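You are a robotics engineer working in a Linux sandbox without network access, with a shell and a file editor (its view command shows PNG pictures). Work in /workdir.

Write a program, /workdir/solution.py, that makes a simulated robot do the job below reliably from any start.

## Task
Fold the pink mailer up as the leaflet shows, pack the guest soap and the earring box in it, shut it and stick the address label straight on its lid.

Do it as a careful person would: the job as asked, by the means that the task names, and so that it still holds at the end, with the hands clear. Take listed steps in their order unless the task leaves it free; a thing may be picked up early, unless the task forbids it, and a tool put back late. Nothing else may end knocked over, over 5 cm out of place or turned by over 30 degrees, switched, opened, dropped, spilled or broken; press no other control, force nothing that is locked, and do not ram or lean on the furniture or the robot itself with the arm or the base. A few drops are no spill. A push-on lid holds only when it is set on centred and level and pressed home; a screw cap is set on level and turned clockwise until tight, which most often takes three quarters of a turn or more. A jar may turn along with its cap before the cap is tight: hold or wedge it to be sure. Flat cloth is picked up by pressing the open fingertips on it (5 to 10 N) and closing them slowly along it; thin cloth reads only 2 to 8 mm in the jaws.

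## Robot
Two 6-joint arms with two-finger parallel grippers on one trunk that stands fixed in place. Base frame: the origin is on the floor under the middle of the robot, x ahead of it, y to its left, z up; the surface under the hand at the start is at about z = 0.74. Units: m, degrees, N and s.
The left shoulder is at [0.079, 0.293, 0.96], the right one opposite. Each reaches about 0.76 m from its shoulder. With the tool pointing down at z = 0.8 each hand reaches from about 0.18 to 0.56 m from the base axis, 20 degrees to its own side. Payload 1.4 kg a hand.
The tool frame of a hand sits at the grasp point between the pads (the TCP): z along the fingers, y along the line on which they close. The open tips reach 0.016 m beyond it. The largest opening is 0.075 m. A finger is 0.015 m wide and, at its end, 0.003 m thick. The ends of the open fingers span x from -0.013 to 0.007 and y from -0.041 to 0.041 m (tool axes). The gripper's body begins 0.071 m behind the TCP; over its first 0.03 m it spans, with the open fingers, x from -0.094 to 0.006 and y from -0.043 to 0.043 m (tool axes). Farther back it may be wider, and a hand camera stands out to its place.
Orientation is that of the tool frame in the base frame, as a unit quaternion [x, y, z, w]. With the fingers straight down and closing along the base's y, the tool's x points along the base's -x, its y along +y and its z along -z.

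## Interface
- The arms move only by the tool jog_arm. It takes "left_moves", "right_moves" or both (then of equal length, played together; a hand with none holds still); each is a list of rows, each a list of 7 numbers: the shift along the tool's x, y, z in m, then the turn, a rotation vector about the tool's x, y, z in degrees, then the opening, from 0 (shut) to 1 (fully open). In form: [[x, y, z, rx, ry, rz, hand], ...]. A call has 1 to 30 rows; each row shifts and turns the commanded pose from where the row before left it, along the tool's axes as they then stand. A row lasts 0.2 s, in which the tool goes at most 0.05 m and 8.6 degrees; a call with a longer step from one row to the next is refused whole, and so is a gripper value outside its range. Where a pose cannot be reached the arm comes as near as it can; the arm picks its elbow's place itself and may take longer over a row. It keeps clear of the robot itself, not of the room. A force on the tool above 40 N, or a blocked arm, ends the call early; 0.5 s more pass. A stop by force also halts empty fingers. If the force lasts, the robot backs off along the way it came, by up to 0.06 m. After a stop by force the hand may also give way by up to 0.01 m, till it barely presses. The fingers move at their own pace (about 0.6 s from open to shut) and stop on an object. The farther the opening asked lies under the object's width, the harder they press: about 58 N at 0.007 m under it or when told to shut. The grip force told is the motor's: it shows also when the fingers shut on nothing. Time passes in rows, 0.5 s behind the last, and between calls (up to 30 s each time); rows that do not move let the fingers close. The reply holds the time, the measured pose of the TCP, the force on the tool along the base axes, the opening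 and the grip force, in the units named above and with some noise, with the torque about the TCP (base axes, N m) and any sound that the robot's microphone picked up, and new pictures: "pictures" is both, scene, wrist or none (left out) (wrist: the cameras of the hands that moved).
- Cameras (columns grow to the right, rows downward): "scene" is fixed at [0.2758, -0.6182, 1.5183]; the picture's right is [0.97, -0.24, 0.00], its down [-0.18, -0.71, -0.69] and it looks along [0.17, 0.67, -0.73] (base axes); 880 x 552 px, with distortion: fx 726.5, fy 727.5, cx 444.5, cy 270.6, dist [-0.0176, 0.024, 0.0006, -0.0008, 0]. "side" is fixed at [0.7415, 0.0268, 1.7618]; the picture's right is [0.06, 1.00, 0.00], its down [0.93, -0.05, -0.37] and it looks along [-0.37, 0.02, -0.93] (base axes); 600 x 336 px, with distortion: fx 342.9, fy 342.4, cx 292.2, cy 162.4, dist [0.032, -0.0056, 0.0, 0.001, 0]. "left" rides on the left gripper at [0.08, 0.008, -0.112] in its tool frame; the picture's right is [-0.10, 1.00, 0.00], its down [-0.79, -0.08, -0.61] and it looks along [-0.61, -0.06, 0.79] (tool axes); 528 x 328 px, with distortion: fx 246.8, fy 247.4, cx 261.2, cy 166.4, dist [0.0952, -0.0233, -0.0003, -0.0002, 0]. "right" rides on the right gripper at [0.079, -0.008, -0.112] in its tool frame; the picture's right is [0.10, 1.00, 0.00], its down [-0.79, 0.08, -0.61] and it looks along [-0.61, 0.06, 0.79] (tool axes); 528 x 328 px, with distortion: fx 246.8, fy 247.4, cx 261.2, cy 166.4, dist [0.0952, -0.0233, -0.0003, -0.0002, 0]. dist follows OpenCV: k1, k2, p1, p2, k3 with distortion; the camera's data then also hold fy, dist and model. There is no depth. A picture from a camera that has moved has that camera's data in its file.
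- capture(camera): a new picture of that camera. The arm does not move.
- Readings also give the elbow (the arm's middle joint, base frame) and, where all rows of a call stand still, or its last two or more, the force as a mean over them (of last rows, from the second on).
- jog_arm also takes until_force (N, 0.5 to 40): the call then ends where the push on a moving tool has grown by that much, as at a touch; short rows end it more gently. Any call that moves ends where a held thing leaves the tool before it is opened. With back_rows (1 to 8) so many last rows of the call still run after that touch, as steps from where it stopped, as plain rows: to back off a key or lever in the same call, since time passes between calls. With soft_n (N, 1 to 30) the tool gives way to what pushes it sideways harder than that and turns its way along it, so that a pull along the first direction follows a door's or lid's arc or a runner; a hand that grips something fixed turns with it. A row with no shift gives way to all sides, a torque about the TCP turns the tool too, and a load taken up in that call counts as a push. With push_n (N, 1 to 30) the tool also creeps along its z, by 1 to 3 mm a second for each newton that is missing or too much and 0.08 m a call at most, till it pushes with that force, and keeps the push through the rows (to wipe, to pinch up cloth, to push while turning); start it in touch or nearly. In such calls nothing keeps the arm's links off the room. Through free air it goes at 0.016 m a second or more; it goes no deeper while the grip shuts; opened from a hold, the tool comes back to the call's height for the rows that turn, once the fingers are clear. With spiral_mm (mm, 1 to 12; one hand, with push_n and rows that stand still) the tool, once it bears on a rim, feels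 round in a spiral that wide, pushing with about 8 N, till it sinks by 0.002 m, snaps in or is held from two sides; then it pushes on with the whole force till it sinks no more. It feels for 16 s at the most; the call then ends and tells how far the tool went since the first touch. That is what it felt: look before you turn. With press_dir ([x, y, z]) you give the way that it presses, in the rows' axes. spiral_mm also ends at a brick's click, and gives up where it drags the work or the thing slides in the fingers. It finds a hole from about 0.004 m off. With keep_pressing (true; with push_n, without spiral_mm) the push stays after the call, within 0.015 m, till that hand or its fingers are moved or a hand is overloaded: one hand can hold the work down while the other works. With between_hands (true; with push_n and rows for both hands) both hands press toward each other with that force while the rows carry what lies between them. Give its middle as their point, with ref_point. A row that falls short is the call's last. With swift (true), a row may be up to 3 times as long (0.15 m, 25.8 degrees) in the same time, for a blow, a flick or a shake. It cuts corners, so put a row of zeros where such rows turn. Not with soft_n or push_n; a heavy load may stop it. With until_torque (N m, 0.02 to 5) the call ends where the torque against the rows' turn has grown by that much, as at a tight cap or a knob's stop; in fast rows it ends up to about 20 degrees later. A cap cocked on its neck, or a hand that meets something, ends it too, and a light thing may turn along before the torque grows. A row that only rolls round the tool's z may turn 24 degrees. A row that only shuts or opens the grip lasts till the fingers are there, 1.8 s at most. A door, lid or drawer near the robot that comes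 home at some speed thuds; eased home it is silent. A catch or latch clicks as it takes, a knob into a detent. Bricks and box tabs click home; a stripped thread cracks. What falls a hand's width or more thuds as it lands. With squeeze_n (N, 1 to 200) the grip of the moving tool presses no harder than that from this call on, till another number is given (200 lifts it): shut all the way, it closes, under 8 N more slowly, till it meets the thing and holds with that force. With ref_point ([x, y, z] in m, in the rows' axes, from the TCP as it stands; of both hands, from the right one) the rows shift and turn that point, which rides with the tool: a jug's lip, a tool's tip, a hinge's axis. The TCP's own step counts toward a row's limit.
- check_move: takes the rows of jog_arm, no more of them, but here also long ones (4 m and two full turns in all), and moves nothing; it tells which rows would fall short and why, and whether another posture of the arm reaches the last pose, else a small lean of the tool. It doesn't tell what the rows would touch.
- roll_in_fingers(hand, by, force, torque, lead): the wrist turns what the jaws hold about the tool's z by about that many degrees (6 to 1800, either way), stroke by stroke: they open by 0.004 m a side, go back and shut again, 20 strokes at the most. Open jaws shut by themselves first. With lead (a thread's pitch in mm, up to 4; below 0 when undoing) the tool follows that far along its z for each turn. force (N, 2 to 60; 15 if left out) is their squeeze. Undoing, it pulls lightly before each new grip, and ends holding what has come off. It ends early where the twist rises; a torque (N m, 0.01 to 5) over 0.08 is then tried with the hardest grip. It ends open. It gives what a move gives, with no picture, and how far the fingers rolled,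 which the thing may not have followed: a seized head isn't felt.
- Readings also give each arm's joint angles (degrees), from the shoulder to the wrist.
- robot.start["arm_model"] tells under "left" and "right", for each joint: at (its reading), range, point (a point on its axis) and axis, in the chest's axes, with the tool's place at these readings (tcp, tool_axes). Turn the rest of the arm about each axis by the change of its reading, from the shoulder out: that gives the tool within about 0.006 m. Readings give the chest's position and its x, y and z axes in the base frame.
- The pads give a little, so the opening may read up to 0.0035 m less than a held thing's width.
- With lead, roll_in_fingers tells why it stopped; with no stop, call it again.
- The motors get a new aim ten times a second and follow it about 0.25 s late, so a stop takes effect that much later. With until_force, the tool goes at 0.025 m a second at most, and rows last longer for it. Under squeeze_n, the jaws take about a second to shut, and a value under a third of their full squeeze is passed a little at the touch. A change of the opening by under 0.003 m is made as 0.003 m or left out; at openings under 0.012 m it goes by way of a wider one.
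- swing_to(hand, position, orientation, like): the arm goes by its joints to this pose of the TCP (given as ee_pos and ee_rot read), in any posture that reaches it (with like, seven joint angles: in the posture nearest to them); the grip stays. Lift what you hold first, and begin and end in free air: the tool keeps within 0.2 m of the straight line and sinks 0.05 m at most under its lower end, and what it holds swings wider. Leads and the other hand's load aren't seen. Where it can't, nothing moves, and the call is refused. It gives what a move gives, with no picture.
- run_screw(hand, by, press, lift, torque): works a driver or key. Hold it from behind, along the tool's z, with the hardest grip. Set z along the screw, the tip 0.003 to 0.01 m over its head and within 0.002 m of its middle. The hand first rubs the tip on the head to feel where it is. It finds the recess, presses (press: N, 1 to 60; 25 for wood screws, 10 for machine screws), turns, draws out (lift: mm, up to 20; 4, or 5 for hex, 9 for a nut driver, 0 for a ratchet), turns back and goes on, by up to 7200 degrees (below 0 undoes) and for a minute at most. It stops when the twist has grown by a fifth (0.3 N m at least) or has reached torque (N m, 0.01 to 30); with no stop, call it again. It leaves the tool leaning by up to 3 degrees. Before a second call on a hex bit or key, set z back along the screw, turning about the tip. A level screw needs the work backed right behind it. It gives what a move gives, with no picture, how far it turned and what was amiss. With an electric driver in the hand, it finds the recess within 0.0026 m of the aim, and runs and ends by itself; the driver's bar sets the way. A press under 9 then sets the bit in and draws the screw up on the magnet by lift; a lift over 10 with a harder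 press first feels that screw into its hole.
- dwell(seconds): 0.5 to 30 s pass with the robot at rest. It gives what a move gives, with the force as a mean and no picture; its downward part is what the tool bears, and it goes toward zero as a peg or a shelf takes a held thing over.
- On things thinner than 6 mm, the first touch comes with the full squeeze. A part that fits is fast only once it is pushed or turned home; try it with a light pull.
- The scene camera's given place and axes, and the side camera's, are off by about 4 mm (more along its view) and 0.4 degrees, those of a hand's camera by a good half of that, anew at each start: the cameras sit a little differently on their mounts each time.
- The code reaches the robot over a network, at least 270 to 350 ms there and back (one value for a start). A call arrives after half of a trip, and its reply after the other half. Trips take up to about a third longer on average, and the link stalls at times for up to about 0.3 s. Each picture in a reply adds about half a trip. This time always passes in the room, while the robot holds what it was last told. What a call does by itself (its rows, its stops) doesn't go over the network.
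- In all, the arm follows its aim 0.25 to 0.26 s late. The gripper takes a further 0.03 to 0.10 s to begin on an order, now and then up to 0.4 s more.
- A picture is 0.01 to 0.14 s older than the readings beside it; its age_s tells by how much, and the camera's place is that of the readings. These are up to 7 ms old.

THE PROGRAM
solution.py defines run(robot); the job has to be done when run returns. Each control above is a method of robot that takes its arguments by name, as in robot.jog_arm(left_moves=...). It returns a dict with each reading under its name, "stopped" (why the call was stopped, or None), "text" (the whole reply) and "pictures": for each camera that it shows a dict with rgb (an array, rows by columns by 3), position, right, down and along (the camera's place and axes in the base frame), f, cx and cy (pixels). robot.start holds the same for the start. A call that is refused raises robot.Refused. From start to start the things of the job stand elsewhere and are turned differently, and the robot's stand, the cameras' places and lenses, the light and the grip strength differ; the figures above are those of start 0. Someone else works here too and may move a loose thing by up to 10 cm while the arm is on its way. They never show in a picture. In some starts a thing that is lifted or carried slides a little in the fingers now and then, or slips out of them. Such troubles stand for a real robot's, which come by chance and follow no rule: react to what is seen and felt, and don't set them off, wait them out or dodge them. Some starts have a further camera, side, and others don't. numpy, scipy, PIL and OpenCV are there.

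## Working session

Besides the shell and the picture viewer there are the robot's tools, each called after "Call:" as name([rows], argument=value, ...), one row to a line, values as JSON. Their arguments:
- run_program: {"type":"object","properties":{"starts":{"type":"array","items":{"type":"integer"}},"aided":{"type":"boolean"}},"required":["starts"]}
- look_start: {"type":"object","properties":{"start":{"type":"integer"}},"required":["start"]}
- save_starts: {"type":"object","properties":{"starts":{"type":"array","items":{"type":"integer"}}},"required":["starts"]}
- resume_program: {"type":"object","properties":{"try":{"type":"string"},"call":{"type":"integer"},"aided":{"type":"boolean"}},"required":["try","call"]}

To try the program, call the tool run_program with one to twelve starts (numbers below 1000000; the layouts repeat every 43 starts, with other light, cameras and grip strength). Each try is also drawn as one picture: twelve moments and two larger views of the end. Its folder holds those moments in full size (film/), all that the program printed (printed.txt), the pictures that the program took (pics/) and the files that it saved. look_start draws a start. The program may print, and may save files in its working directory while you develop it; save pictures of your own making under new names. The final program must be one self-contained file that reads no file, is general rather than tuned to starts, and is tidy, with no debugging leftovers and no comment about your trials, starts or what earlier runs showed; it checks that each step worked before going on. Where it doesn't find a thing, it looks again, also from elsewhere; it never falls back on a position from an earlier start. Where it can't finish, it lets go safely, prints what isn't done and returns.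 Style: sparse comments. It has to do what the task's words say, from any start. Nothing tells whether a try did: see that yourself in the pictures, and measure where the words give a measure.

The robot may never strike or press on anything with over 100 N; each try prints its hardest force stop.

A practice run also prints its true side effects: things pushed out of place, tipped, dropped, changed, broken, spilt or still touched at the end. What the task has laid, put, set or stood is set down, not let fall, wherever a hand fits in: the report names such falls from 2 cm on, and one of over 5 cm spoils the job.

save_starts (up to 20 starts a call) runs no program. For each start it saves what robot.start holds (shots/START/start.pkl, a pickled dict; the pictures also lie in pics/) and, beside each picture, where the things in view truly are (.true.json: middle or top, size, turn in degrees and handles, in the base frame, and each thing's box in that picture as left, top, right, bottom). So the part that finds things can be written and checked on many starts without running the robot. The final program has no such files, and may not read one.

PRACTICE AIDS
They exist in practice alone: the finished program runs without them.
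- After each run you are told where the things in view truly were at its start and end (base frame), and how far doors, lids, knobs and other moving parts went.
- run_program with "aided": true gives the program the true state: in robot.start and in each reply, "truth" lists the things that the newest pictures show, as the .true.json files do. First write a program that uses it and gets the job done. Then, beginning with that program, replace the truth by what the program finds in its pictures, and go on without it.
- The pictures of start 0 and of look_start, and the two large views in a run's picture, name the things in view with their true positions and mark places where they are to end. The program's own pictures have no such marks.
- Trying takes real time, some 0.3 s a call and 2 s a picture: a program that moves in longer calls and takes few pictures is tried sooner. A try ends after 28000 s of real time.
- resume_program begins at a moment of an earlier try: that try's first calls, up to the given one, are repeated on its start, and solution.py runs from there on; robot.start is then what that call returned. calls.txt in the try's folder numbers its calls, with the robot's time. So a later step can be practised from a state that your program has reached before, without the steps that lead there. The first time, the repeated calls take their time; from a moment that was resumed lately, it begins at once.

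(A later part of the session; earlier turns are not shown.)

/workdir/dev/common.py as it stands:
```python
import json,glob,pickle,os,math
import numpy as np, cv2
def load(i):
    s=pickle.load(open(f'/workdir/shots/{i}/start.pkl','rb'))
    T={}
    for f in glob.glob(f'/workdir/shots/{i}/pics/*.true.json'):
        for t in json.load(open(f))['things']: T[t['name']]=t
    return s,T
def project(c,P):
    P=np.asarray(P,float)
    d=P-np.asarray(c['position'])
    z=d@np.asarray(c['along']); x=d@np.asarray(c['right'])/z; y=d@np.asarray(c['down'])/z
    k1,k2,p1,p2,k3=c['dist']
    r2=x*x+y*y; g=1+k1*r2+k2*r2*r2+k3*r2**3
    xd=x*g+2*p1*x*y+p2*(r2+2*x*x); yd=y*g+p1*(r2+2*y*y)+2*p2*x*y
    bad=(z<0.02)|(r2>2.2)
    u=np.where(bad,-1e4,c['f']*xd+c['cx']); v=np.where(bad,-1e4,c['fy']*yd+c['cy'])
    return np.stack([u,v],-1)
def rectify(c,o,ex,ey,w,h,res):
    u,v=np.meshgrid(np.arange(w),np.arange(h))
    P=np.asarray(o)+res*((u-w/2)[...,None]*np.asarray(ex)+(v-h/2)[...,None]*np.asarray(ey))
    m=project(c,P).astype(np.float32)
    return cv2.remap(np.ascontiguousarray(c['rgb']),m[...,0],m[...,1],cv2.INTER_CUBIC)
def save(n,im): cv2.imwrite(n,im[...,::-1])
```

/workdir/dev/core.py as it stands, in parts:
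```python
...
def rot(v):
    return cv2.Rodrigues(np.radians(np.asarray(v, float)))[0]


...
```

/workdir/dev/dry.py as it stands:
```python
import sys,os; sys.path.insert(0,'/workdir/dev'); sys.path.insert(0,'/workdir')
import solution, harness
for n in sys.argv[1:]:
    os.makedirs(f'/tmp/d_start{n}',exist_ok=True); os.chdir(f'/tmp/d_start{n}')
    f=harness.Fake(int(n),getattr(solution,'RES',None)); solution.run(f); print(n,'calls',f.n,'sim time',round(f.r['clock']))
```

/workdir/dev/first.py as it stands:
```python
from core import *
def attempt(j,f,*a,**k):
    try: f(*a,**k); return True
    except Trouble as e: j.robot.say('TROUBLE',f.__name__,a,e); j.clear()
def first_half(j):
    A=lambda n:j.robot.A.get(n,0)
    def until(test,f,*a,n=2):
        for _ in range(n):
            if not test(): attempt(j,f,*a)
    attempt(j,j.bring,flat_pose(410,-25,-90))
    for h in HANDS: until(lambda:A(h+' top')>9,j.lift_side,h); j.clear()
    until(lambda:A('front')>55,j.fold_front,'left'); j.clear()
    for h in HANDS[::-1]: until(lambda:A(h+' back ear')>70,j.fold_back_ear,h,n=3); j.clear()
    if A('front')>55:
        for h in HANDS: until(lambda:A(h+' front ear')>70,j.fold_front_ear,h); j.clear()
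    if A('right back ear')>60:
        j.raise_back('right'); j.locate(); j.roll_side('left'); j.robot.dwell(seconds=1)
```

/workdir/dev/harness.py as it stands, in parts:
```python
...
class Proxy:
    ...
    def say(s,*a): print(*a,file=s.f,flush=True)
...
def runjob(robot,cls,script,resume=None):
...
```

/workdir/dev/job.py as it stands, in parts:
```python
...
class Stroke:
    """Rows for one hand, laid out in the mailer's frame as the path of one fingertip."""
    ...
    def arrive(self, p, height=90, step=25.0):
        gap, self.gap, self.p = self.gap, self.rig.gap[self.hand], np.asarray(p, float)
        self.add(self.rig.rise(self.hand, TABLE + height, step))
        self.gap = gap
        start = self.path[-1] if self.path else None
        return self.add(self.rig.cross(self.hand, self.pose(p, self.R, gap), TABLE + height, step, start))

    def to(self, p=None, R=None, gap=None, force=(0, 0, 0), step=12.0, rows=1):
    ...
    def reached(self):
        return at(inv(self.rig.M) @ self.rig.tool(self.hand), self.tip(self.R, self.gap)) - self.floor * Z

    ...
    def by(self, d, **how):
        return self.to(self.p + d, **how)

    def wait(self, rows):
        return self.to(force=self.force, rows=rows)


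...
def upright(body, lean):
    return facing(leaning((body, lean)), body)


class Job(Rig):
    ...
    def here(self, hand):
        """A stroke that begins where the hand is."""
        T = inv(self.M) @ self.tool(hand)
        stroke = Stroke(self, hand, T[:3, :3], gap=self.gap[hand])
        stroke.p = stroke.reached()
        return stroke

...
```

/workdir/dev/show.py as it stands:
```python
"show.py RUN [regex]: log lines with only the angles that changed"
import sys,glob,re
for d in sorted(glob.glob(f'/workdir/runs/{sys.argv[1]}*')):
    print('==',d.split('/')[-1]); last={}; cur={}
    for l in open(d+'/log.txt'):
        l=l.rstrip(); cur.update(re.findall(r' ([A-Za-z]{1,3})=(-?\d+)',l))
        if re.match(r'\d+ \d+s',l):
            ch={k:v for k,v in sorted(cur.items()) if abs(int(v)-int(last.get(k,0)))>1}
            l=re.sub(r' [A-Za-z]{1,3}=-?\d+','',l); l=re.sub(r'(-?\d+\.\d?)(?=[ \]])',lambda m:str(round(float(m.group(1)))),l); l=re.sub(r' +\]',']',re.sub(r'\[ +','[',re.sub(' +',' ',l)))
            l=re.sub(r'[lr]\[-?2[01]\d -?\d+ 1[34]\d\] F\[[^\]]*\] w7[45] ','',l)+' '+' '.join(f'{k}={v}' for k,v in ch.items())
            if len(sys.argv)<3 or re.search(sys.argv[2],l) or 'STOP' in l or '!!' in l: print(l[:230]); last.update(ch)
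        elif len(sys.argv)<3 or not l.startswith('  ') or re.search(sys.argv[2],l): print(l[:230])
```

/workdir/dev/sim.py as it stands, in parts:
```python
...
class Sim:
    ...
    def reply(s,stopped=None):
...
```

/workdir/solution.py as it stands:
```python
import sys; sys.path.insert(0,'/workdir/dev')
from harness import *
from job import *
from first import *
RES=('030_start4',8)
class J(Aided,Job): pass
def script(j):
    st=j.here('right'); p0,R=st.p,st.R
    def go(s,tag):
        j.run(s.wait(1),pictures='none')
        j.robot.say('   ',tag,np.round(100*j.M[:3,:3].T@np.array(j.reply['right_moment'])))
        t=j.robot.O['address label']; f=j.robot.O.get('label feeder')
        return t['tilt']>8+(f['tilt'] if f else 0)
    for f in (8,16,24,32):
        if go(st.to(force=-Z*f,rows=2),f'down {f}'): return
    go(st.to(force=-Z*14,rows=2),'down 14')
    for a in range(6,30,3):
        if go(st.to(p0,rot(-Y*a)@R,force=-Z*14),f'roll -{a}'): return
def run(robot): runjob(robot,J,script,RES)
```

Call:
resume_program(try="030_start4", call=8, aided=true)

```text
start 4: the program ran to its end; ended at 34 s after 4 calls; force stops 0; side effects: order label is still touched; picture: runs/031_start4/film.png
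truly, at the start (base frame, m): pink mailer middle [0.468, 0.057, 0.741], turned -105.0 degrees; guest soap middle [0.55, 0.389, 0.749], turned 145.0 degrees; pink mailer inside top [0.472, 0.056, 0.743], turned -105.0 degrees; earring box middle [0.404, 0.296, 0.749], turned -113.0 degrees; address label middle [0.543, -0.255, 0.815], turned -104.0 degrees; pink mailer left front ear middle [0.418, 0.186, 0.741], turned to -0.0 degrees (shut 90.0, open 0.0); pink mailer right front ear middle [0.362, -0.031, 0.741], turned to -0.0 degrees (shut 90.0, open 0.0); pink mailer front wall middle [0.389, 0.078, 0.741], turned to 0.0 degrees (shut 90.0, open 0.0); pink mailer left outer wall middle [0.499, 0.177, 0.741], turned to -0.0 degrees (shut 90.0, open 0.0); pink mailer left wall top middle [0.508, 0.21, 0.741], turned to -0.0 degrees (shut 90.0, open 0.0); pink mailer left inner wall middle [0.516, 0.242, 0.741], turned to -0.0 degrees (shut 90.0, open 0.0); pink mailer right inner wall middle [0.42, -0.127, 0.741], turned to -0.0 degrees (shut 90.0, open 0.0); pink mailer right wall top middle [0.429, -0.095, 0.741], turned to -0.0 degrees (shut 90.0, open 0.0); pink mailer right outer wall middle [0.437, -0.063, 0.741], turned to -0.0 degrees (shut 90.0, open 0.0); pink mailer left back ear middle [0.574, 0.146, 0.741], turned to 0.0 degrees (shut 90.0, open 0.0); pink mailer right back ear middle [0.518, -0.072, 0.741], turned to 0.0 degrees (shut 90.0, open 0.0)
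truly, at the end (base frame, m): pink mailer middle [0.468, 0.057, 0.741], turned -105.0 degrees; guest soap middle [0.55, 0.389, 0.749], turned 145.0 degrees; pink mailer inside top [0.472, 0.056, 0.743], turned -105.0 degrees; earring box middle [0.404, 0.296, 0.749], turned -113.0 degrees; address label middle [0.543, -0.255, 0.82], turned -104.0 degrees; label feeder middle [0.591, -0.267, 0.777], turned -104.0 degrees; pink mailer left front ear middle [0.418, 0.186, 0.741], turned to -0.0 degrees (shut 90.0, open 0.0); pink mailer left wall top middle [0.508, 0.21, 0.741], turned to -0.0 degrees (shut 90.0, open 0.0); pink mailer left inner wall middle [0.516, 0.242, 0.741], turned to -0.0 degrees (shut 90.0, open 0.0); pink mailer left outer wall middle [0.499, 0.177, 0.741], turned to -0.0 degrees (shut 90.0, open 0.0); pink mailer right inner wall middle [0.42, -0.127, 0.741], turned to -0.0 degrees (shut 90.0, open 0.0); pink mailer right wall top middle [0.429, -0.095, 0.741], turned to -0.0 degrees (shut 90.0, open 0.0); pink mailer right back ear middle [0.518, -0.072, 0.741], turned to 0.0 degrees (shut 90.0, open 0.0); pink mailer left back ear middle [0.574, 0.146, 0.741], turned to 0.0 degrees (shut 90.0, open 0.0); pink mailer front wall middle [0.389, 0.078, 0.741], turned to 0.0 degrees (shut 90.0, open 0.0); pink mailer right lid wing middle [0.599, -0.084, 0.741], turned to 0.0 degrees (shut 90.0, open 0.0)
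truly, parts that move: pink mailer left front ear turns from 90 (shut) to 0 (open) degrees: -0 at the start, -0 to -0 on the way, -0 at the end; pink mailer right front ear turns from 90 (shut) to 0 (open) degrees: -0 at the start, -0 to -0 on the way, -0 at the end; pink mailer front wall turns from 90 (shut) to 0 (open) degrees: 0 at the start, 0 to 0 on the way, 0 at the end; pink mailer left outer wall turns from 90 (shut) to 0 (open) degrees: -0 at the start, -0 to -0 on the way, -0 at the end; pink mailer left wall top turns from 90 (shut) to 0 (open) degrees: -0 at the start, -0 to -0 on the way, -0 at the end; pink mailer left inner wall turns from 90 (shut) to 0 (open) degrees: -0 at the start, -0 to -0 on the way, -0 at the end; pink mailer right inner wall turns from 90 (shut) to 0 (open) degrees: -0 at the start, -0 to -0 on the way, -0 at the end; pink mailer right wall top turns from 90 (shut) to 0 (open) degrees: -0 at the start, -0 to -0 on the way, -0 at the end
```

```bash
cd /workdir; python3 dev/show.py 031 | sed -E 's/ M\([^)]*\)//' | cut -c1-150
```

```text
== 031_start4
9 29s go:10 r[0 -22 76] F[-2 5 1] w0 
    down 8 [10.  2. 10.]
10 31s go:10 r[1 -24 71] F[0 0 9] w0 
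    down 16 [ 32.   9. -16.]
11 32s go:10 r[0 -26 67] F[1 -1 17] w0 
    down 24 [41. 37. 30.]
12 34s go:10 r[-1 -23 74] F[0 2 5] w0 STOP row 4 (right hand): the arm was blocked; the commanded pose is n 
Traceback (most recent call last):
  File "/workdir/dev/harness.py", line 89, in runjob
    try: script(j)
         ~~~~~~^^^
  File "solution.py", line 15, in script
    if go(st.to(force=-Z*f,rows=2),f'down {f}'): return
       ~~^^^^^^^^^^^^^^^^^^^^^^^^^^^^^^^^^^^^^^
  File "solution.py", line 10, in go
    j.run(s.wait(1),pictures='none')
    ~~~~~^^^^^^^^^^^^^^^^^^^^^^^^^^^
  File "/workdir/dev/job.py", line 152, in run
    return self.play(paths, gaps, **options)
           ~~~~~~~~~^^^^^^^^^^^^^^^^^^^^^^^^
  File "/workdir/dev/core.py", line 536, in play
    raise Blocked(why)
core.Blocked: stopped in row 4 (right hand): the arm was blocked; the commanded pose is now the measured one

wall 31
```

```bash
cd /workdir; python3 - <<'EOF'
s=open('solution.py').read()
s=s.replace("""    for f in (8,16,24,32):
        if go(st.to(force=-Z*f,rows=2),f'down {f}'): return
""","")
s=s.replace("-Z*14","-Z*13").replace("range(6,30,3)","range(7,32,3)")
open('solution.py','w').write(s)
EOF
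```

```text
(no output)
```

Call:
resume_program(try="030_start4", call=8, aided=true)

```text
start 4: the program ran to its end; ended at 43 s after 10 calls; force stops 0; side effects: order label is still touched; picture: runs/032_start4/film.png
truly, at the start (base frame, m): pink mailer middle [0.468, 0.057, 0.741], turned -105.0 degrees; guest soap middle [0.55, 0.389, 0.749], turned 145.0 degrees; pink mailer inside top [0.472, 0.056, 0.743], turned -105.0 degrees; earring box middle [0.404, 0.296, 0.749], turned -113.0 degrees; address label middle [0.543, -0.255, 0.815], turned -104.0 degrees; pink mailer left front ear middle [0.418, 0.186, 0.741], turned to -0.0 degrees (shut 90.0, open 0.0); pink mailer right front ear middle [0.362, -0.031, 0.741], turned to -0.0 degrees (shut 90.0, open 0.0); pink mailer front wall middle [0.389, 0.078, 0.741], turned to 0.0 degrees (shut 90.0, open 0.0); pink mailer left outer wall middle [0.499, 0.177, 0.741], turned to -0.0 degrees (shut 90.0, open 0.0); pink mailer left wall top middle [0.508, 0.21, 0.741], turned to -0.0 degrees (shut 90.0, open 0.0); pink mailer left inner wall middle [0.516, 0.242, 0.741], turned to -0.0 degrees (shut 90.0, open 0.0); pink mailer right inner wall middle [0.42, -0.127, 0.741], turned to -0.0 degrees (shut 90.0, open 0.0); pink mailer right wall top middle [0.429, -0.095, 0.741], turned to -0.0 degrees (shut 90.0, open 0.0); pink mailer right outer wall middle [0.437, -0.063, 0.741], turned to -0.0 degrees (shut 90.0, open 0.0); pink mailer left back ear middle [0.574, 0.146, 0.741], turned to 0.0 degrees (shut 90.0, open 0.0); pink mailer right back ear middle [0.518, -0.072, 0.741], turned to 0.0 degrees (shut 90.0, open 0.0)
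truly, at the end (base frame, m): pink mailer middle [0.468, 0.057, 0.741], turned -105.0 degrees; guest soap middle [0.55, 0.389, 0.749], turned 145.0 degrees; pink mailer inside top [0.472, 0.056, 0.743], turned -105.0 degrees; earring box middle [0.404, 0.296, 0.749], turned -113.0 degrees; address label middle [0.543, -0.255, 0.82], turned -104.0 degrees; label feeder middle [0.591, -0.267, 0.777], turned -104.0 degrees; pink mailer left front ear middle [0.418, 0.186, 0.741], turned to -0.0 degrees (shut 90.0, open 0.0); pink mailer left wall top middle [0.508, 0.21, 0.741], turned to -0.0 degrees (shut 90.0, open 0.0); pink mailer left inner wall middle [0.516, 0.242, 0.741], turned to -0.0 degrees (shut 90.0, open 0.0); pink mailer left outer wall middle [0.499, 0.177, 0.741], turned to -0.0 degrees (shut 90.0, open 0.0); pink mailer right inner wall middle [0.42, -0.127, 0.741], turned to -0.0 degrees (shut 90.0, open 0.0); pink mailer right wall top middle [0.429, -0.095, 0.741], turned to -0.0 degrees (shut 90.0, open 0.0); pink mailer right back ear middle [0.518, -0.072, 0.741], turned to 0.0 degrees (shut 90.0, open 0.0); pink mailer left back ear middle [0.574, 0.146, 0.741], turned to 0.0 degrees (shut 90.0, open 0.0); pink mailer front wall middle [0.389, 0.078, 0.741], turned to 0.0 degrees (shut 90.0, open 0.0); pink mailer right lid wing middle [0.599, -0.084, 0.741], turned to 0.0 degrees (shut 90.0, open 0.0)
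truly, parts that move: pink mailer left front ear turns from 90 (shut) to 0 (open) degrees: -0 at the start, -0 to -0 on the way, -0 at the end; pink mailer right front ear turns from 90 (shut) to 0 (open) degrees: -0 at the start, -0 to -0 on the way, -0 at the end; pink mailer front wall turns from 90 (shut) to 0 (open) degrees: 0 at the start, 0 to 0 on the way, 0 at the end; pink mailer left outer wall turns from 90 (shut) to 0 (open) degrees: -0 at the start, -0 to -0 on the way, -0 at the end; pink mailer left wall top turns from 90 (shut) to 0 (open) degrees: -0 at the start, -0 to -0 on the way, -0 at the end; pink mailer left inner wall turns from 90 (shut) to 0 (open) degrees: -0 at the start, -0 to -0 on the way, -0 at the end; pink mailer right inner wall turns from 90 (shut) to 0 (open) degrees: -0 at the start, -0 to -0 on the way, -0 at the end; pink mailer right wall top turns from 90 (shut) to 0 (open) degrees: -0 at the start, -0 to -0 on the way, -0 at the end
```

```bash
cd /workdir; python3 dev/show.py 032 | sed -E 's/ M\([^)]*\)//' | cut -c1-150
```

```text
== 032_start4
9 29s go:10 r[0 -24 72] F[-1 4 5] w0 
    down 14 [23.  5. -4.]
10 31s go:10 r[0 -24 72] F[1 5 2] w0 
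    roll -7 [ 19. 109.   0.]
11 32s go:10 r[0 -24 73] F[0 6 2] w1 
    roll -10 [ 15. 137. -12.]
12 34s go:10 r[1 -24 73] F[0 6 0] w1 
    roll -13 [ 14. 136. -19.]
13 35s go:10 r[1 -24 74] F[0 6 2] w2 
    roll -16 [ 16. 142. -21.]
14 36s go:10 r[1 -24 74] F[1 5 1] w3 
    roll -19 [ 18. 135. -33.]
15 38s go:10 r[1 -24 74] F[0 5 5] w4 
    roll -22 [ 13. 135. -33.]
16 39s go:10 r[1 -24 74] F[1 3 2] w5 
    roll -25 [ 19. 135. -32.]
17 41s go:10 r[2 -24 74] F[2 -3 7] w6 
    roll -28 [ 21. 145. -39.]
18 42s go:10 r[2 -24 74] F[2 -5 6] w7 
    roll -31 [ 22. 141. -44.]
wall 68
```

```bash
cd /workdir; python3 - <<'EOF'
s=open('solution.py').read()
s=s.replace("-Z*13","-Z*4").replace("rot(-Y*a)","rot(Y*a)").replace("range(7,32,3)","range(7,26,3)").replace("pictures='none'","pictures='wrist'")
open('solution.py','w').write(s)
EOF
```

```text
(no output)
```

Call:
resume_program(try="030_start4", call=8, aided=true)

```text
start 4: the program ran to its end; ended at 38 s after 6 calls; force stops 0; side effects: order label is still touched; picture: runs/033_start4/film.png
truly, at the start (base frame, m): pink mailer middle [0.468, 0.057, 0.741], turned -105.0 degrees; guest soap middle [0.55, 0.389, 0.749], turned 145.0 degrees; pink mailer inside top [0.472, 0.056, 0.743], turned -105.0 degrees; earring box middle [0.404, 0.296, 0.749], turned -113.0 degrees; address label middle [0.543, -0.255, 0.815], turned -104.0 degrees; pink mailer left front ear middle [0.418, 0.186, 0.741], turned to -0.0 degrees (shut 90.0, open 0.0); pink mailer right front ear middle [0.362, -0.031, 0.741], turned to -0.0 degrees (shut 90.0, open 0.0); pink mailer front wall middle [0.389, 0.078, 0.741], turned to 0.0 degrees (shut 90.0, open 0.0); pink mailer left outer wall middle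 [0.499, 0.177, 0.741], turned to -0.0 degrees (shut 90.0, open 0.0); pink mailer left wall top middle [0.508, 0.21, 0.741], turned to -0.0 degrees (shut 90.0, open 0.0); pink mailer left inner wall middle [0.516, 0.242, 0.741], turned to -0.0 degrees (shut 90.0, open 0.0); pink mailer right inner wall middle [0.42, -0.127, 0.741], turned to -0.0 degrees (shut 90.0, open 0.0); pink mailer right wall top middle [0.429, -0.095, 0.741], turned to -0.0 degrees (shut 90.0, open 0.0); pink mailer right outer wall middle [0.437, -0.063, 0.741], turned to -0.0 degrees (shut 90.0, open 0.0); pink mailer left back ear middle [0.574, 0.146, 0.741], turned to 0.0 degrees (shut 90.0, open 0.0); pink mailer right back ear middle [0.518, -0.072, 0.741], turned to 0.0 degrees (shut 90.0, open 0.0)
truly, at the end (base frame, m): pink mailer middle [0.468, 0.057, 0.741], turned -105.0 degrees; guest soap middle [0.55, 0.389, 0.749], turned 145.0 degrees; pink mailer inside top [0.472, 0.056, 0.743], turned -105.0 degrees; earring box middle [0.404, 0.296, 0.749], turned -113.0 degrees; address label middle [0.543, -0.255, 0.819], turned -104.0 degrees; label feeder middle [0.591, -0.267, 0.777], turned -104.0 degrees; pink mailer left front ear middle [0.418, 0.186, 0.741], turned to -0.0 degrees (shut 90.0, open 0.0); pink mailer left wall top middle [0.508, 0.21, 0.741], turned to -0.0 degrees (shut 90.0, open 0.0); pink mailer left inner wall middle [0.516, 0.242, 0.741], turned to -0.0 degrees (shut 90.0, open 0.0); pink mailer left outer wall middle [0.499, 0.177, 0.741], turned to -0.0 degrees (shut 90.0, open 0.0); pink mailer right inner wall middle [0.42, -0.127, 0.741], turned to -0.0 degrees (shut 90.0, open 0.0); pink mailer right wall top middle [0.429, -0.095, 0.741], turned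 to -0.0 degrees (shut 90.0, open 0.0); pink mailer right back ear middle [0.518, -0.072, 0.741], turned to 0.0 degrees (shut 90.0, open 0.0); pink mailer left back ear middle [0.574, 0.146, 0.741], turned to 0.0 degrees (shut 90.0, open 0.0); pink mailer front wall middle [0.389, 0.078, 0.741], turned to 0.0 degrees (shut 90.0, open 0.0); pink mailer right lid wing middle [0.599, -0.084, 0.741], turned to 0.0 degrees (shut 90.0, open 0.0)
truly, parts that move: pink mailer left front ear turns from 90 (shut) to 0 (open) degrees: -0 at the start, -0 to -0 on the way, -0 at the end; pink mailer right front ear turns from 90 (shut) to 0 (open) degrees: -0 at the start, -0 to -0 on the way, -0 at the end; pink mailer front wall turns from 90 (shut) to 0 (open) degrees: 0 at the start, 0 to 0 on the way, 0 at the end; pink mailer left outer wall turns from 90 (shut) to 0 (open) degrees: -0 at the start, -0 to -0 on the way, -0 at the end; pink mailer left wall top turns from 90 (shut) to 0 (open) degrees: -0 at the start, -0 to -0 on the way, -0 at the end; pink mailer left inner wall turns from 90 (shut) to 0 (open) degrees: -0 at the start, -0 to -0 on the way, -0 at the end; pink mailer right inner wall turns from 90 (shut) to 0 (open) degrees: -0 at the start, -0 to -0 on the way, -0 at the end; pink mailer right wall top turns from 90 (shut) to 0 (open) degrees: -0 at the start, -0 to -0 on the way, -0 at the end
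```

```bash
cd /workdir; python3 dev/show.py 033 | sed -E 's/ M\([^)]*\)//' | cut -c1-150; python3 dev/show.py 029_start149 | sed -n 8,18p | cut -c1-120; sed -n 20,40p runs/029_start149/solution.py | cut -c1-200
```

```text
== 033_start4
9 29s go:10 r[-1 -20 78] F[0 3 1] w0 
    down 14 [16.  4. 10.]
10 31s go:10 r[1 -20 77] F[-1 -1 8] w0 
    roll -7 [  8. -97. -14.]
11 32s go:10 r[0 -20 77] F[0 -3 7] w1 label(0,-0,79,-0,t0) 
    roll -10 [   9. -127.   -5.]
12 34s go:10 r[0 -20 77] F[-2 0 4] w1 
    roll -13 [  18. -137.    3.]
13 36s go:10 r[0 -20 76] F[-1 0 8] w2 
    roll -16 [   9. -144.    0.]
14 37s go:10 r[0 -20 76] F[0 -1 7] w3 
    roll -19 [   9. -155.    5.]
Traceback (most recent call last):
  File "/workdir/dev/harness.py", line 89, in runjob
    try: script(j)
         ~~~~~~^^^
  File "solution.py", line 16, in script
    if go(st.to(p0,rot(Y*a)@R,force=-Z*4),f'roll -{a}'): return
          ~~~~~^^^^^^^^^^^^^^^^^^^^^^^^^^
  File "/workdir/dev/job.py", line 44, in to
    bend = arm.joints_for(self.pose(p, R, gap)) - arm.joints_for(self.pose(p0, R0, gap0))
           ~~~~~~~~~~~~~~^^^^^^^^^^^^^^^^^^^^^^
  File "/workdir/dev/core.py", line 322, in joints_for
    raise Unreachable("a pose lies beyond a joint's range")
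core.Unreachable: a pose lies beyond a joint's range

wall 46
7 25s script:22 r[0 -19 74] F[-1 -2 2] w24 M(-322,-32,-23) 
8 27s script:23 r[0 -19 75] F[-2 -2 3] w0 M(-322,-32,-23) label(-0,0,78,0,t0) 
   down
9 29s script:41 r[1 -19 74] F[-5 -3 6] w0 M(-322,-32,-23) label(-0,0,77,0,t0) 
10 30s script:41 r[1 -19 74] F[-5 -4 6] w0 M(-322,-32,-23) 
11 32s script:41 r[1 -19 76] F[2 7 0] w0 M(-322,-32,-23) label(-0,0,78,0,t0) 
   roll
12 34s turn:27 r[0 -19 75] F[-3 -5 4] w0 M(-322,-32,-23) label(-0,0,77,0,t0) 
13 36s turn:27 r[0 -19 78] F[0 -1 4] w0 M(-322,-32,-23) label(3,-3,85,-1,t35) feeder(1,50,37,0,t0) 
14 39s turn:27 r[6 -21 73] F[1 1 -3] w0 M(-322,-32,-23) label(8,-7,83,-1,t50) 
15 41s turn:27 r[4 -20 72] F[-1 -3 3] w0 M(-322,-32,-23) label(6,-6,82,-2,t54) 
    R=grip(-15,pitch,1)if pitch>10 and 0 else grip(0,pitch,1); p=vec(x,y,75+(-10-y)*sin(pitch)); z=R[:,2]
    st=Stroke(j,'right',R,gap=24).arrive(p-35*z*(1,1,0),150).to(p,step=8); j.run(st,pictures='wrist')
    j.run(st.to(2*p-st.reached()).wait(1),pictures='wrist'); base=st.p.copy()
    j.run(st.to(gap=0).wait(3),pictures='wrist',squeeze_n=sq)
    go=lambda s:j.run(s.wait(1),pictures='wrist')
    H=vec(0,-10,75)
    def turn(v,c):
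        T=about(c,v); go(st.to(at(T,st.p),T[:3,:3]@st.R,rows=3))
    for a in acts.split():
        j.robot.say('  ',a)
        try:
            if a=='back':
                for d in (6,10,14,14): go(st.by(-Y*d,step=3))
            if a=='fwd':
                for d in (10,-10,-10,-15): go(st.by(Y*d,step=3))
            if a=='up':
                for d in (4,6,10): go(st.by(Z*d,step=3))
            if a=='jerk': go(st.by(vec(0,-25,25),step=40))
            if a=='peel':
                for d in (15,15,15,15): turn(-X*d,H)
            if a=='down':
```

```bash
cd /workdir; cat > solution.py <<'EOF'
import sys; sys.path.insert(0,'/workdir/dev')
from harness import *
from job import *
from first import *
RES=('030_start4',8)
class J(Aided,Job): pass
class Done(Exception): pass
def script(j):
    st=j.here('right'); p0,R=st.p,st.R
    def go(s,tag,**k):
        try: j.run(s.wait(1),pictures='wrist',**k)
        except Blocked as e: pass
        j.robot.say('   ',tag,np.round(100*j.M[:3,:3].T@np.array(j.reply['right_moment'])))
        t=j.robot.O['address label']; f=j.robot.O.get('label feeder')
        if f and (abs(t['tilt']-f['tilt'])>4 or abs(np.linalg.norm(np.subtract(t['centre'],f['centre'])[:2])-0.05)>0.008 and f['tilt']<3): raise Done
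    try:
        for f in (10,-10): go(st.to(force=X*f,rows=2),f'side {f}')
        for a in (12,-12): go(st.to(p0,rot(Z*a)@R),f'yaw {a}')
        for a in (10,14,18): go(st.to(p0,rot(Y*a)@R,force=Z*3),f'roll {a}')
        go(st.to(p0,R),'home')
        for a in (14,-14):
            go(st.to(p0,rot(Y*a)@R,gap=20),f'open {a}')
            go(st.to(gap=0),f'shut {a}')
        go(st.to(p0,R,gap=20),'open'); go(st.to(p0+X*15),'shift'); go(st.to(gap=0),'two tabs')
        go(st.to(force=Z*9-Y*8),'pull')
        for a in (10,16,-10,-16): go(st.to(p0+X*15,rot(Y*a)@R),f'roll {a}')
    except Done: j.robot.say('released')
def run(robot): runjob(robot,J,script,RES)
EOF
```

```text
(no output)
```

Call:
resume_program(try="030_start4", call=8, aided=true)

```text
start 4: the program ran to its end; ended at 45 s after 9 calls; force stops 0; side effects: order label is still touched; picture: runs/034_start4/film.png
truly, at the start (base frame, m): pink mailer middle [0.468, 0.057, 0.741], turned -105.0 degrees; guest soap middle [0.55, 0.389, 0.749], turned 145.0 degrees; pink mailer inside top [0.472, 0.056, 0.743], turned -105.0 degrees; earring box middle [0.404, 0.296, 0.749], turned -113.0 degrees; address label middle [0.543, -0.255, 0.815], turned -104.0 degrees; pink mailer left front ear middle [0.418, 0.186, 0.741], turned to -0.0 degrees (shut 90.0, open 0.0); pink mailer right front ear middle [0.362, -0.031, 0.741], turned to -0.0 degrees (shut 90.0, open 0.0); pink mailer front wall middle [0.389, 0.078, 0.741], turned to 0.0 degrees (shut 90.0, open 0.0); pink mailer left outer wall middle [0.499, 0.177, 0.741], turned to -0.0 degrees (shut 90.0, open 0.0); pink mailer left wall top middle [0.508, 0.21, 0.741], turned to -0.0 degrees (shut 90.0, open 0.0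); pink mailer left inner wall middle [0.516, 0.242, 0.741], turned to -0.0 degrees (shut 90.0, open 0.0); pink mailer right inner wall middle [0.42, -0.127, 0.741], turned to -0.0 degrees (shut 90.0, open 0.0); pink mailer right wall top middle [0.429, -0.095, 0.741], turned to -0.0 degrees (shut 90.0, open 0.0); pink mailer right outer wall middle [0.437, -0.063, 0.741], turned to -0.0 degrees (shut 90.0, open 0.0); pink mailer left back ear middle [0.574, 0.146, 0.741], turned to 0.0 degrees (shut 90.0, open 0.0); pink mailer right back ear middle [0.518, -0.072, 0.741], turned to 0.0 degrees (shut 90.0, open 0.0)
truly, at the end (base frame, m): pink mailer middle [0.468, 0.057, 0.741], turned -105.0 degrees; guest soap middle [0.55, 0.389, 0.749], turned 145.0 degrees; pink mailer inside top [0.472, 0.056, 0.743], turned -105.0 degrees; earring box middle [0.404, 0.296, 0.749], turned -113.0 degrees; address label middle [0.538, -0.253, 0.82], turned -108.0 degrees; label feeder middle [0.59, -0.265, 0.777], turned -107.0 degrees; pink mailer left front ear middle [0.418, 0.186, 0.741], turned to -0.0 degrees (shut 90.0, open 0.0); pink mailer left wall top middle [0.508, 0.21, 0.741], turned to -0.0 degrees (shut 90.0, open 0.0); pink mailer left inner wall middle [0.516, 0.242, 0.741], turned to -0.0 degrees (shut 90.0, open 0.0); pink mailer left outer wall middle [0.499, 0.177, 0.741], turned to -0.0 degrees (shut 90.0, open 0.0); pink mailer right inner wall middle [0.42, -0.127, 0.741], turned to -0.0 degrees (shut 90.0, open 0.0); pink mailer right wall top middle [0.429, -0.095, 0.741], turned to -0.0 degrees (shut 90.0, open 0.0); pink mailer right back ear middle [0.518, -0.072, 0.741], turned to 0.0 degrees (shut 90.0, open 0.0); pink mailer left back ear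 middle [0.574, 0.146, 0.741], turned to 0.0 degrees (shut 90.0, open 0.0); pink mailer front wall middle [0.389, 0.078, 0.741], turned to 0.0 degrees (shut 90.0, open 0.0); pink mailer right lid wing middle [0.599, -0.084, 0.741], turned to 0.0 degrees (shut 90.0, open 0.0)
truly, parts that move: pink mailer left front ear turns from 90 (shut) to 0 (open) degrees: -0 at the start, -0 to -0 on the way, -0 at the end; pink mailer right front ear turns from 90 (shut) to 0 (open) degrees: -0 at the start, -0 to -0 on the way, -0 at the end; pink mailer front wall turns from 90 (shut) to 0 (open) degrees: 0 at the start, 0 to 0 on the way, 0 at the end; pink mailer left outer wall turns from 90 (shut) to 0 (open) degrees: -0 at the start, -0 to -0 on the way, -0 at the end; pink mailer left wall top turns from 90 (shut) to 0 (open) degrees: -0 at the start, -0 to -0 on the way, -0 at the end; pink mailer left inner wall turns from 90 (shut) to 0 (open) degrees: -0 at the start, -0 to -0 on the way, -0 at the end; pink mailer right inner wall turns from 90 (shut) to 0 (open) degrees: -0 at the start, -0 to -0 on the way, -0 at the end; pink mailer right wall top turns from 90 (shut) to 0 (open) degrees: -0 at the start, -0 to -0 on the way, -0 at the end
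```

```bash
cd /workdir; python3 dev/show.py 034 | sed -E 's/ M\([^)]*\)//' | cut -c1-150
```

```text
== 034_start4
9 29s go:11 r[5 -19 78] F[-9 2 0] w0 
    side 10 [ 6.  6. 20.]
10 31s go:11 r[-5 -21 79] F[7 -1 1] w0 
    side -10 [  3. -20. -44.]
11 33s go:11 r[0 -20 78] F[-1 -5 5] w0 
    yaw 12 [ -6.  31. -79.]
12 35s go:11 r[-4 -21 78] F[4 -5 0] w0 label(-4,-2,80,-3,t0) feeder(-2,48,37,-3,t0) 
    yaw -12 [ 10. -30.  71.]
13 37s go:11 r[-5 -20 78] F[-2 -1 3] w1 feeder(-2,48,38,-3,t0) 
    roll 10 [ -13. -120.   -1.]
14 39s go:11 r[-5 -20 78] F[-2 -1 5] w1 
    roll 14 [ -10. -139.    4.]
15 41s go:11 r[-5 -20 79] F[-2 -3 5] w2 label(-3,-2,80,-3,t1) feeder(-1,48,38,-3,t1) 
    roll 18 [ -11. -155.    6.]
16 43s go:11 r[-2 -19 80] F[-1 1 -4] w0 label(3,-0,81,-6,t3) feeder(-2,48,37,-3,t0) 
    home [7. 8. 6.]
17 45s go:11 r[-2 -20 76] F[-1 -1 2] w20 label(-1,-5,80,-4,t18) 
    open 14 [-1. -8. -3.]
released
wall 90
```

```bash
cd /workdir; cat > solution.py <<'EOF'
import sys; sys.path.insert(0,'/workdir/dev')
from harness import *
from job import *
from first import *
RES=('030_start4',8)
class J(Aided,Job): pass
class Done(Exception): pass
def script(j):
    st=j.here('right'); p0,R=st.p,st.R
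    def go(s,tag,**k):
        try: j.run(s.wait(1),pictures='wrist',**k)
        except Blocked as e: pass
        j.robot.say('   ',tag,np.round(100*j.M[:3,:3].T@np.array(j.reply['right_moment'])))
        t=j.robot.O['address label']; f=j.robot.O.get('label feeder')
        if f and (abs(t['tilt']-f['tilt'])>4 or abs(np.linalg.norm(np.subtract(t['centre'],f['centre'])[:2])-0.05)>0.008 and f['tilt']<3): raise Done
    try:
        go(st.to(gap=20).by(X*32,step=16),'shift'); go(st.to(gap=0),'shut'); p0=st.p
        go(st.to(force=-Z*16,rows=2),'down')
        for a in (3,6,9,12,15): go(st.to(p0,rot(Y*a)@R,force=-Z*16),f'roll {a}')
        go(st.to(p0,R),'home'); go(st.by(Z*6),'up')
    except Done: j.robot.say('released')
def run(robot): runjob(robot,J,script,RES)
EOF
```

```text
(no output)
```

Call:
resume_program(try="030_start4", call=8, aided=true)

```text
start 4: the program ran to its end; ended at 45 s after 10 calls; force stops 0; side effects: order label is still touched; picture: runs/035_start4/film.png
truly, at the start (base frame, m): pink mailer middle [0.468, 0.057, 0.741], turned -105.0 degrees; guest soap middle [0.55, 0.389, 0.749], turned 145.0 degrees; pink mailer inside top [0.472, 0.056, 0.743], turned -105.0 degrees; earring box middle [0.404, 0.296, 0.749], turned -113.0 degrees; address label middle [0.543, -0.255, 0.815], turned -104.0 degrees; pink mailer left front ear middle [0.418, 0.186, 0.741], turned to -0.0 degrees (shut 90.0, open 0.0); pink mailer right front ear middle [0.362, -0.031, 0.741], turned to -0.0 degrees (shut 90.0, open 0.0); pink mailer front wall middle [0.389, 0.078, 0.741], turned to 0.0 degrees (shut 90.0, open 0.0); pink mailer left outer wall middle [0.499, 0.177, 0.741], turned to -0.0 degrees (shut 90.0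, open 0.0); pink mailer left wall top middle [0.508, 0.21, 0.741], turned to -0.0 degrees (shut 90.0, open 0.0); pink mailer left inner wall middle [0.516, 0.242, 0.741], turned to -0.0 degrees (shut 90.0, open 0.0); pink mailer right inner wall middle [0.42, -0.127, 0.741], turned to -0.0 degrees (shut 90.0, open 0.0); pink mailer right wall top middle [0.429, -0.095, 0.741], turned to -0.0 degrees (shut 90.0, open 0.0); pink mailer right outer wall middle [0.437, -0.063, 0.741], turned to -0.0 degrees (shut 90.0, open 0.0); pink mailer left back ear middle [0.574, 0.146, 0.741], turned to 0.0 degrees (shut 90.0, open 0.0); pink mailer right back ear middle [0.518, -0.072, 0.741], turned to 0.0 degrees (shut 90.0, open 0.0)
truly, at the end (base frame, m): pink mailer middle [0.468, 0.057, 0.741], turned -105.0 degrees; guest soap middle [0.55, 0.389, 0.749], turned 145.0 degrees; pink mailer inside top [0.472, 0.056, 0.743], turned -105.0 degrees; earring box middle [0.404, 0.296, 0.749], turned -113.0 degrees; address label middle [0.546, -0.255, 0.825], turned -104.0 degrees; label feeder middle [0.591, -0.267, 0.777], turned -104.0 degrees; pink mailer left front ear middle [0.418, 0.186, 0.741], turned to -0.0 degrees (shut 90.0, open 0.0); pink mailer left wall top middle [0.508, 0.21, 0.741], turned to -0.0 degrees (shut 90.0, open 0.0); pink mailer left inner wall middle [0.516, 0.242, 0.741], turned to -0.0 degrees (shut 90.0, open 0.0); pink mailer left outer wall middle [0.499, 0.177, 0.741], turned to -0.0 degrees (shut 90.0, open 0.0); pink mailer right inner wall middle [0.42, -0.127, 0.741], turned to -0.0 degrees (shut 90.0, open 0.0); pink mailer left back ear middle [0.574, 0.146, 0.741], turned to 0.0 degrees (shut 90.0, open 0.0); pink mailer front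 wall middle [0.389, 0.078, 0.741], turned to 0.0 degrees (shut 90.0, open 0.0); pink mailer right wall top middle [0.429, -0.095, 0.741], turned to -0.0 degrees (shut 90.0, open 0.0); pink mailer right back ear middle [0.518, -0.072, 0.741], turned to 0.0 degrees (shut 90.0, open 0.0); pink mailer right lid wing middle [0.599, -0.084, 0.741], turned to 0.0 degrees (shut 90.0, open 0.0)
truly, parts that move: pink mailer left front ear turns from 90 (shut) to 0 (open) degrees: -0 at the start, -0 to -0 on the way, -0 at the end; pink mailer right front ear turns from 90 (shut) to 0 (open) degrees: -0 at the start, -0 to -0 on the way, -0 at the end; pink mailer front wall turns from 90 (shut) to 0 (open) degrees: 0 at the start, 0 to 0 on the way, 0 at the end; pink mailer left outer wall turns from 90 (shut) to 0 (open) degrees: -0 at the start, -0 to -0 on the way, -0 at the end; pink mailer left wall top turns from 90 (shut) to 0 (open) degrees: -0 at the start, -0 to -0 on the way, -0 at the end; pink mailer left inner wall turns from 90 (shut) to 0 (open) degrees: -0 at the start, -0 to -0 on the way, -0 at the end; pink mailer right inner wall turns from 90 (shut) to 0 (open) degrees: -0 at the start, -0 to -0 on the way, -0 at the end; pink mailer right wall top turns from 90 (shut) to 0 (open) degrees: -0 at the start, -0 to -0 on the way, -0 at the end
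```

```bash
cd /workdir; python3 dev/show.py 035 | sed -E 's/ M\([^)]*\)//' | cut -c1-150
```

```text
== 035_start4
9 29s go:11 r[33 -21 74] F[0 1 -4] w20 
    shift [-7. -6. -8.]
10 31s go:11 r[33 -21 75] F[-1 0 0] w0 label(0,-0,74,-0,t0) 
    shut [-6. -2. -5.]
11 33s go:11 r[43 -58 18] F[0 1 0] w0 label(0,-0,75,-0,t0) 
    down [ 7.  4. -7.]
12 35s go:11 r[42 -60 13] F[-2 -1 2] w0 
    roll 3 [-4. -8.  0.]
13 36s go:11 r[40 -60 13] F[0 -2 4] w0 
    roll 6 [ -2. -10.  -1.]
14 38s go:11 r[39 -59 11] F[-1 1 2] w0 
    roll 9 [-6. -7. -2.]
15 40s go:11 r[40 -58 11] F[-1 0 3] w0 
    roll 12 [-8. -8. -2.]
16 41s go:11 r[40 -57 10] F[-2 -1 2] w0 
    roll 15 [-7. -7.  2.]
17 43s go:11 r[31 -22 72] F[0 -1 -4] w0 label(0,-0,78,-0,t0) 
    home [-7.  4.  1.]
18 45s go:11 r[30 -18 86] F[0 1 -3] w0 label(-1,3,85,-0,t0) 
    up [7. 7. 4.]
wall 59
```

```bash
cd /workdir; python3 - <<'EOF'
s=open('solution.py').read()
a=s.index("        go(st.to(gap=20).by"); b=s.index("    except Done")
s=s[:a]+"""        go(st.to(gap=20).by(vec(0,-25,8)).by(Z*50,step=25),'out')
        pn=Stroke(j,'right',upright(Y,15)).arrive((0,8,85),130).to((0,8,75),step=5)
        for f in (10,22,33): go(pn.to(force=-Z*f,rows=2),f'press {f}')
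        go(pn.to(force=-Z*33+X*12,rows=2),'shear')
        go(pn.to(force=-Z*8-Y*8,rows=2),'drag')
        go(pn.to().by(Z*40),'off')
        p0=p0+X*32
        st=Stroke(j,'right',R,gap=24).arrive(p0-Y*35,150).to(p0,step=8); go(st,'in')
        go(st.to(p0+0.6*(p0-st.reached())),'adjust')
        go(st.to(gap=0).wait(1),'shut'); p0=st.p
        go(st.to(force=-Z*14,rows=2),'down')
        for a in (3,6,9,12,15): go(st.to(p0,rot(Y*a)@R,force=-Z*14),f'roll {a}')
        go(st.to(p0,R),'home'); go(st.by(Z*6),'up')
"""+s[b:]
s=s.replace(">0.008",">0.005")
open('solution.py','w').write(s)
EOF
python3 dev/dry.py 4 2>&1 | tail -5
```

```text
4 calls 26 sim time 39
```

Call:
resume_program(try="030_start4", call=8, aided=true)

```text
start 4: the program ran to its end; ended at 69 s after 18 calls; force stops 0; side effects: order label is still touched; picture: runs/036_start4/film.png
truly, at the start (base frame, m): pink mailer middle [0.468, 0.057, 0.741], turned -105.0 degrees; guest soap middle [0.55, 0.389, 0.749], turned 145.0 degrees; pink mailer inside top [0.472, 0.056, 0.743], turned -105.0 degrees; earring box middle [0.404, 0.296, 0.749], turned -113.0 degrees; address label middle [0.543, -0.255, 0.815], turned -104.0 degrees; pink mailer left front ear middle [0.418, 0.186, 0.741], turned to -0.0 degrees (shut 90.0, open 0.0); pink mailer right front ear middle [0.362, -0.031, 0.741], turned to -0.0 degrees (shut 90.0, open 0.0); pink mailer front wall middle [0.389, 0.078, 0.741], turned to 0.0 degrees (shut 90.0, open 0.0); pink mailer left outer wall middle [0.499, 0.177, 0.741], turned to -0.0 degrees (shut 90.0, open 0.0); pink mailer left wall top middle [0.508, 0.21, 0.741], turned to -0.0 degrees (shut 90.0, open 0.0); pink mailer left inner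 wall middle [0.516, 0.242, 0.741], turned to -0.0 degrees (shut 90.0, open 0.0); pink mailer right inner wall middle [0.42, -0.127, 0.741], turned to -0.0 degrees (shut 90.0, open 0.0); pink mailer right wall top middle [0.429, -0.095, 0.741], turned to -0.0 degrees (shut 90.0, open 0.0); pink mailer right outer wall middle [0.437, -0.063, 0.741], turned to -0.0 degrees (shut 90.0, open 0.0); pink mailer left back ear middle [0.574, 0.146, 0.741], turned to 0.0 degrees (shut 90.0, open 0.0); pink mailer right back ear middle [0.518, -0.072, 0.741], turned to 0.0 degrees (shut 90.0, open 0.0)
truly, at the end (base frame, m): pink mailer middle [0.468, 0.057, 0.741], turned -105.0 degrees; guest soap middle [0.55, 0.389, 0.749], turned 145.0 degrees; pink mailer inside top [0.472, 0.056, 0.743], turned -105.0 degrees; earring box middle [0.404, 0.296, 0.749], turned -113.0 degrees; address label middle [0.544, -0.255, 0.82], turned -104.0 degrees; label feeder middle [0.591, -0.267, 0.777], turned -104.0 degrees; pink mailer left front ear middle [0.418, 0.186, 0.741], turned to -0.0 degrees (shut 90.0, open 0.0); pink mailer left wall top middle [0.508, 0.21, 0.741], turned to -0.0 degrees (shut 90.0, open 0.0); pink mailer left inner wall middle [0.516, 0.242, 0.741], turned to -0.0 degrees (shut 90.0, open 0.0); pink mailer left outer wall middle [0.499, 0.177, 0.741], turned to -0.0 degrees (shut 90.0, open 0.0); pink mailer right inner wall middle [0.42, -0.127, 0.741], turned to -0.0 degrees (shut 90.0, open 0.0); pink mailer left back ear middle [0.574, 0.146, 0.741], turned to 0.0 degrees (shut 90.0, open 0.0); pink mailer front wall middle [0.389, 0.078, 0.741], turned to 0.0 degrees (shut 90.0, open 0.0); pink mailer right wall top middle [0.429, -0.095, 0.741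], turned to -0.0 degrees (shut 90.0, open 0.0); pink mailer right back ear middle [0.518, -0.072, 0.741], turned to 0.0 degrees (shut 90.0, open 0.0); pink mailer right lid wing middle [0.599, -0.084, 0.741], turned to 0.0 degrees (shut 90.0, open 0.0)
truly, parts that move: pink mailer left front ear turns from 90 (shut) to 0 (open) degrees: -0 at the start, -0 to -0 on the way, -0 at the end; pink mailer right front ear turns from 90 (shut) to 0 (open) degrees: -0 at the start, -0 to -0 on the way, -0 at the end; pink mailer front wall turns from 90 (shut) to 0 (open) degrees: 0 at the start, 0 to 0 on the way, 0 at the end; pink mailer left outer wall turns from 90 (shut) to 0 (open) degrees: -0 at the start, -0 to -0 on the way, -0 at the end; pink mailer left wall top turns from 90 (shut) to 0 (open) degrees: -0 at the start, -0 to -0 on the way, -0 at the end; pink mailer left inner wall turns from 90 (shut) to 0 (open) degrees: -0 at the start, -0 to -0 on the way, -0 at the end; pink mailer right inner wall turns from 90 (shut) to 0 (open) degrees: -0 at the start, -0 to -0 on the way, -0 at the end; pink mailer right wall top turns from 90 (shut) to 0 (open) degrees: -0 at the start, -0 to -0 on the way, -0 at the end
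```

```bash
cd /workdir; python3 dev/show.py 036 | sed -E 's/ M\([^)]*\)//' | cut -c1-150
```

```text
== 036_start4
9 30s go:11 r[-3 -44 137] F[1 0 -4] w20 
    out [ 8. -1.  2.]
10 35s go:11 r[2 10 75] F[-2 3 12] w0 
    press 10 [-1. -4. -5.]
11 37s go:11 r[1 9 73] F[0 2 21] w0 
    press 22 [-0. -3. -8.]
12 39s go:11 r[3 6 70] F[-1 1 28] w0 
    press 33 [ 4.  0. -6.]
13 41s go:11 r[8 6 70] F[-10 0 26] w0 
    shear [  7.  16. -13.]
14 43s go:11 r[-1 6 75] F[0 7 10] w0 
    drag [12. -4.  0.]
15 45s go:11 r[-1 14 111] F[0 0 -3] w0 
    off [ 1.  0. -1.]
16 51s go:11 r[30 -18 82] F[0 -2 4] w24 label(0,-0,76,-0,t0) 
    in [ 9.  3. -4.]
17 53s go:11 r[32 -19 78] F[1 0 3] w24 label(0,-0,75,-0,t0) 
    adjust [ 3. -0. -5.]
18 55s go:11 r[31 -20 78] F[0 1 0] w0 label(-0,1,80,-0,t0) 
    shut [ 0. -2. 24.]
19 57s go:11 r[34 -24 71] F[-4 7 4] w0 
    down [ 24.   1. -42.]
20 59s go:11 r[34 -24 70] F[-3 0 12] w0 
    roll 3 [ 23. -41. -40.]
21 60s go:11 r[34 -24 70] F[-2 2 11] w0 label(-0,1,79,-0,t0) 
    roll 6 [ 28. -67. -18.]
22 62s go:11 r[33 -23 71] F[-1 -1 12] w0 label(0,-0,79,-0,t0) 
    roll 9 [ 35. -88.   1.]
23 64s go:11 r[33 -23 70] F[-2 -2 12] w1 
    roll 12 [  29. -118.    2.]
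24 65s go:11 r[33 -23 70] F[-1 -2 14] w1 
    roll 15 [  29. -130.    4.]
25 67s go:11 r[30 -19 78] F[6 -9 1] w0 label(-0,1,80,-0,t0) 
    home [14. 10. 42.]
26 69s go:11 r[30 -19 79] F[2 3 -6] w0 
    up [ 5.  2. 28.]
wall 139
```

```bash
cd /workdir; python3 - <<'EOF'
s=open('solution.py').read()
a=s.index("        go(st.to(gap=20).by"); b=s.index("    except Done")
s=s[:a]+"""        for a in (-10,10,-16,16):
            go(st.to(gap=16).to(p0,rot(Y*a)@R,gap=20),f'open {a}')
            go(st.to(gap=0),f'shut {a}')
        for k in range(2):
            for a in (16,0,-16,0): st.to(p0,rot(Y*a)@R)
            go(st,'wiggle')
"""+s[b:]
open('solution.py','w').write(s)
EOF
python3 dev/dry.py 4 2>&1 | tail -5
```

```text
4 calls 18 sim time 22
```

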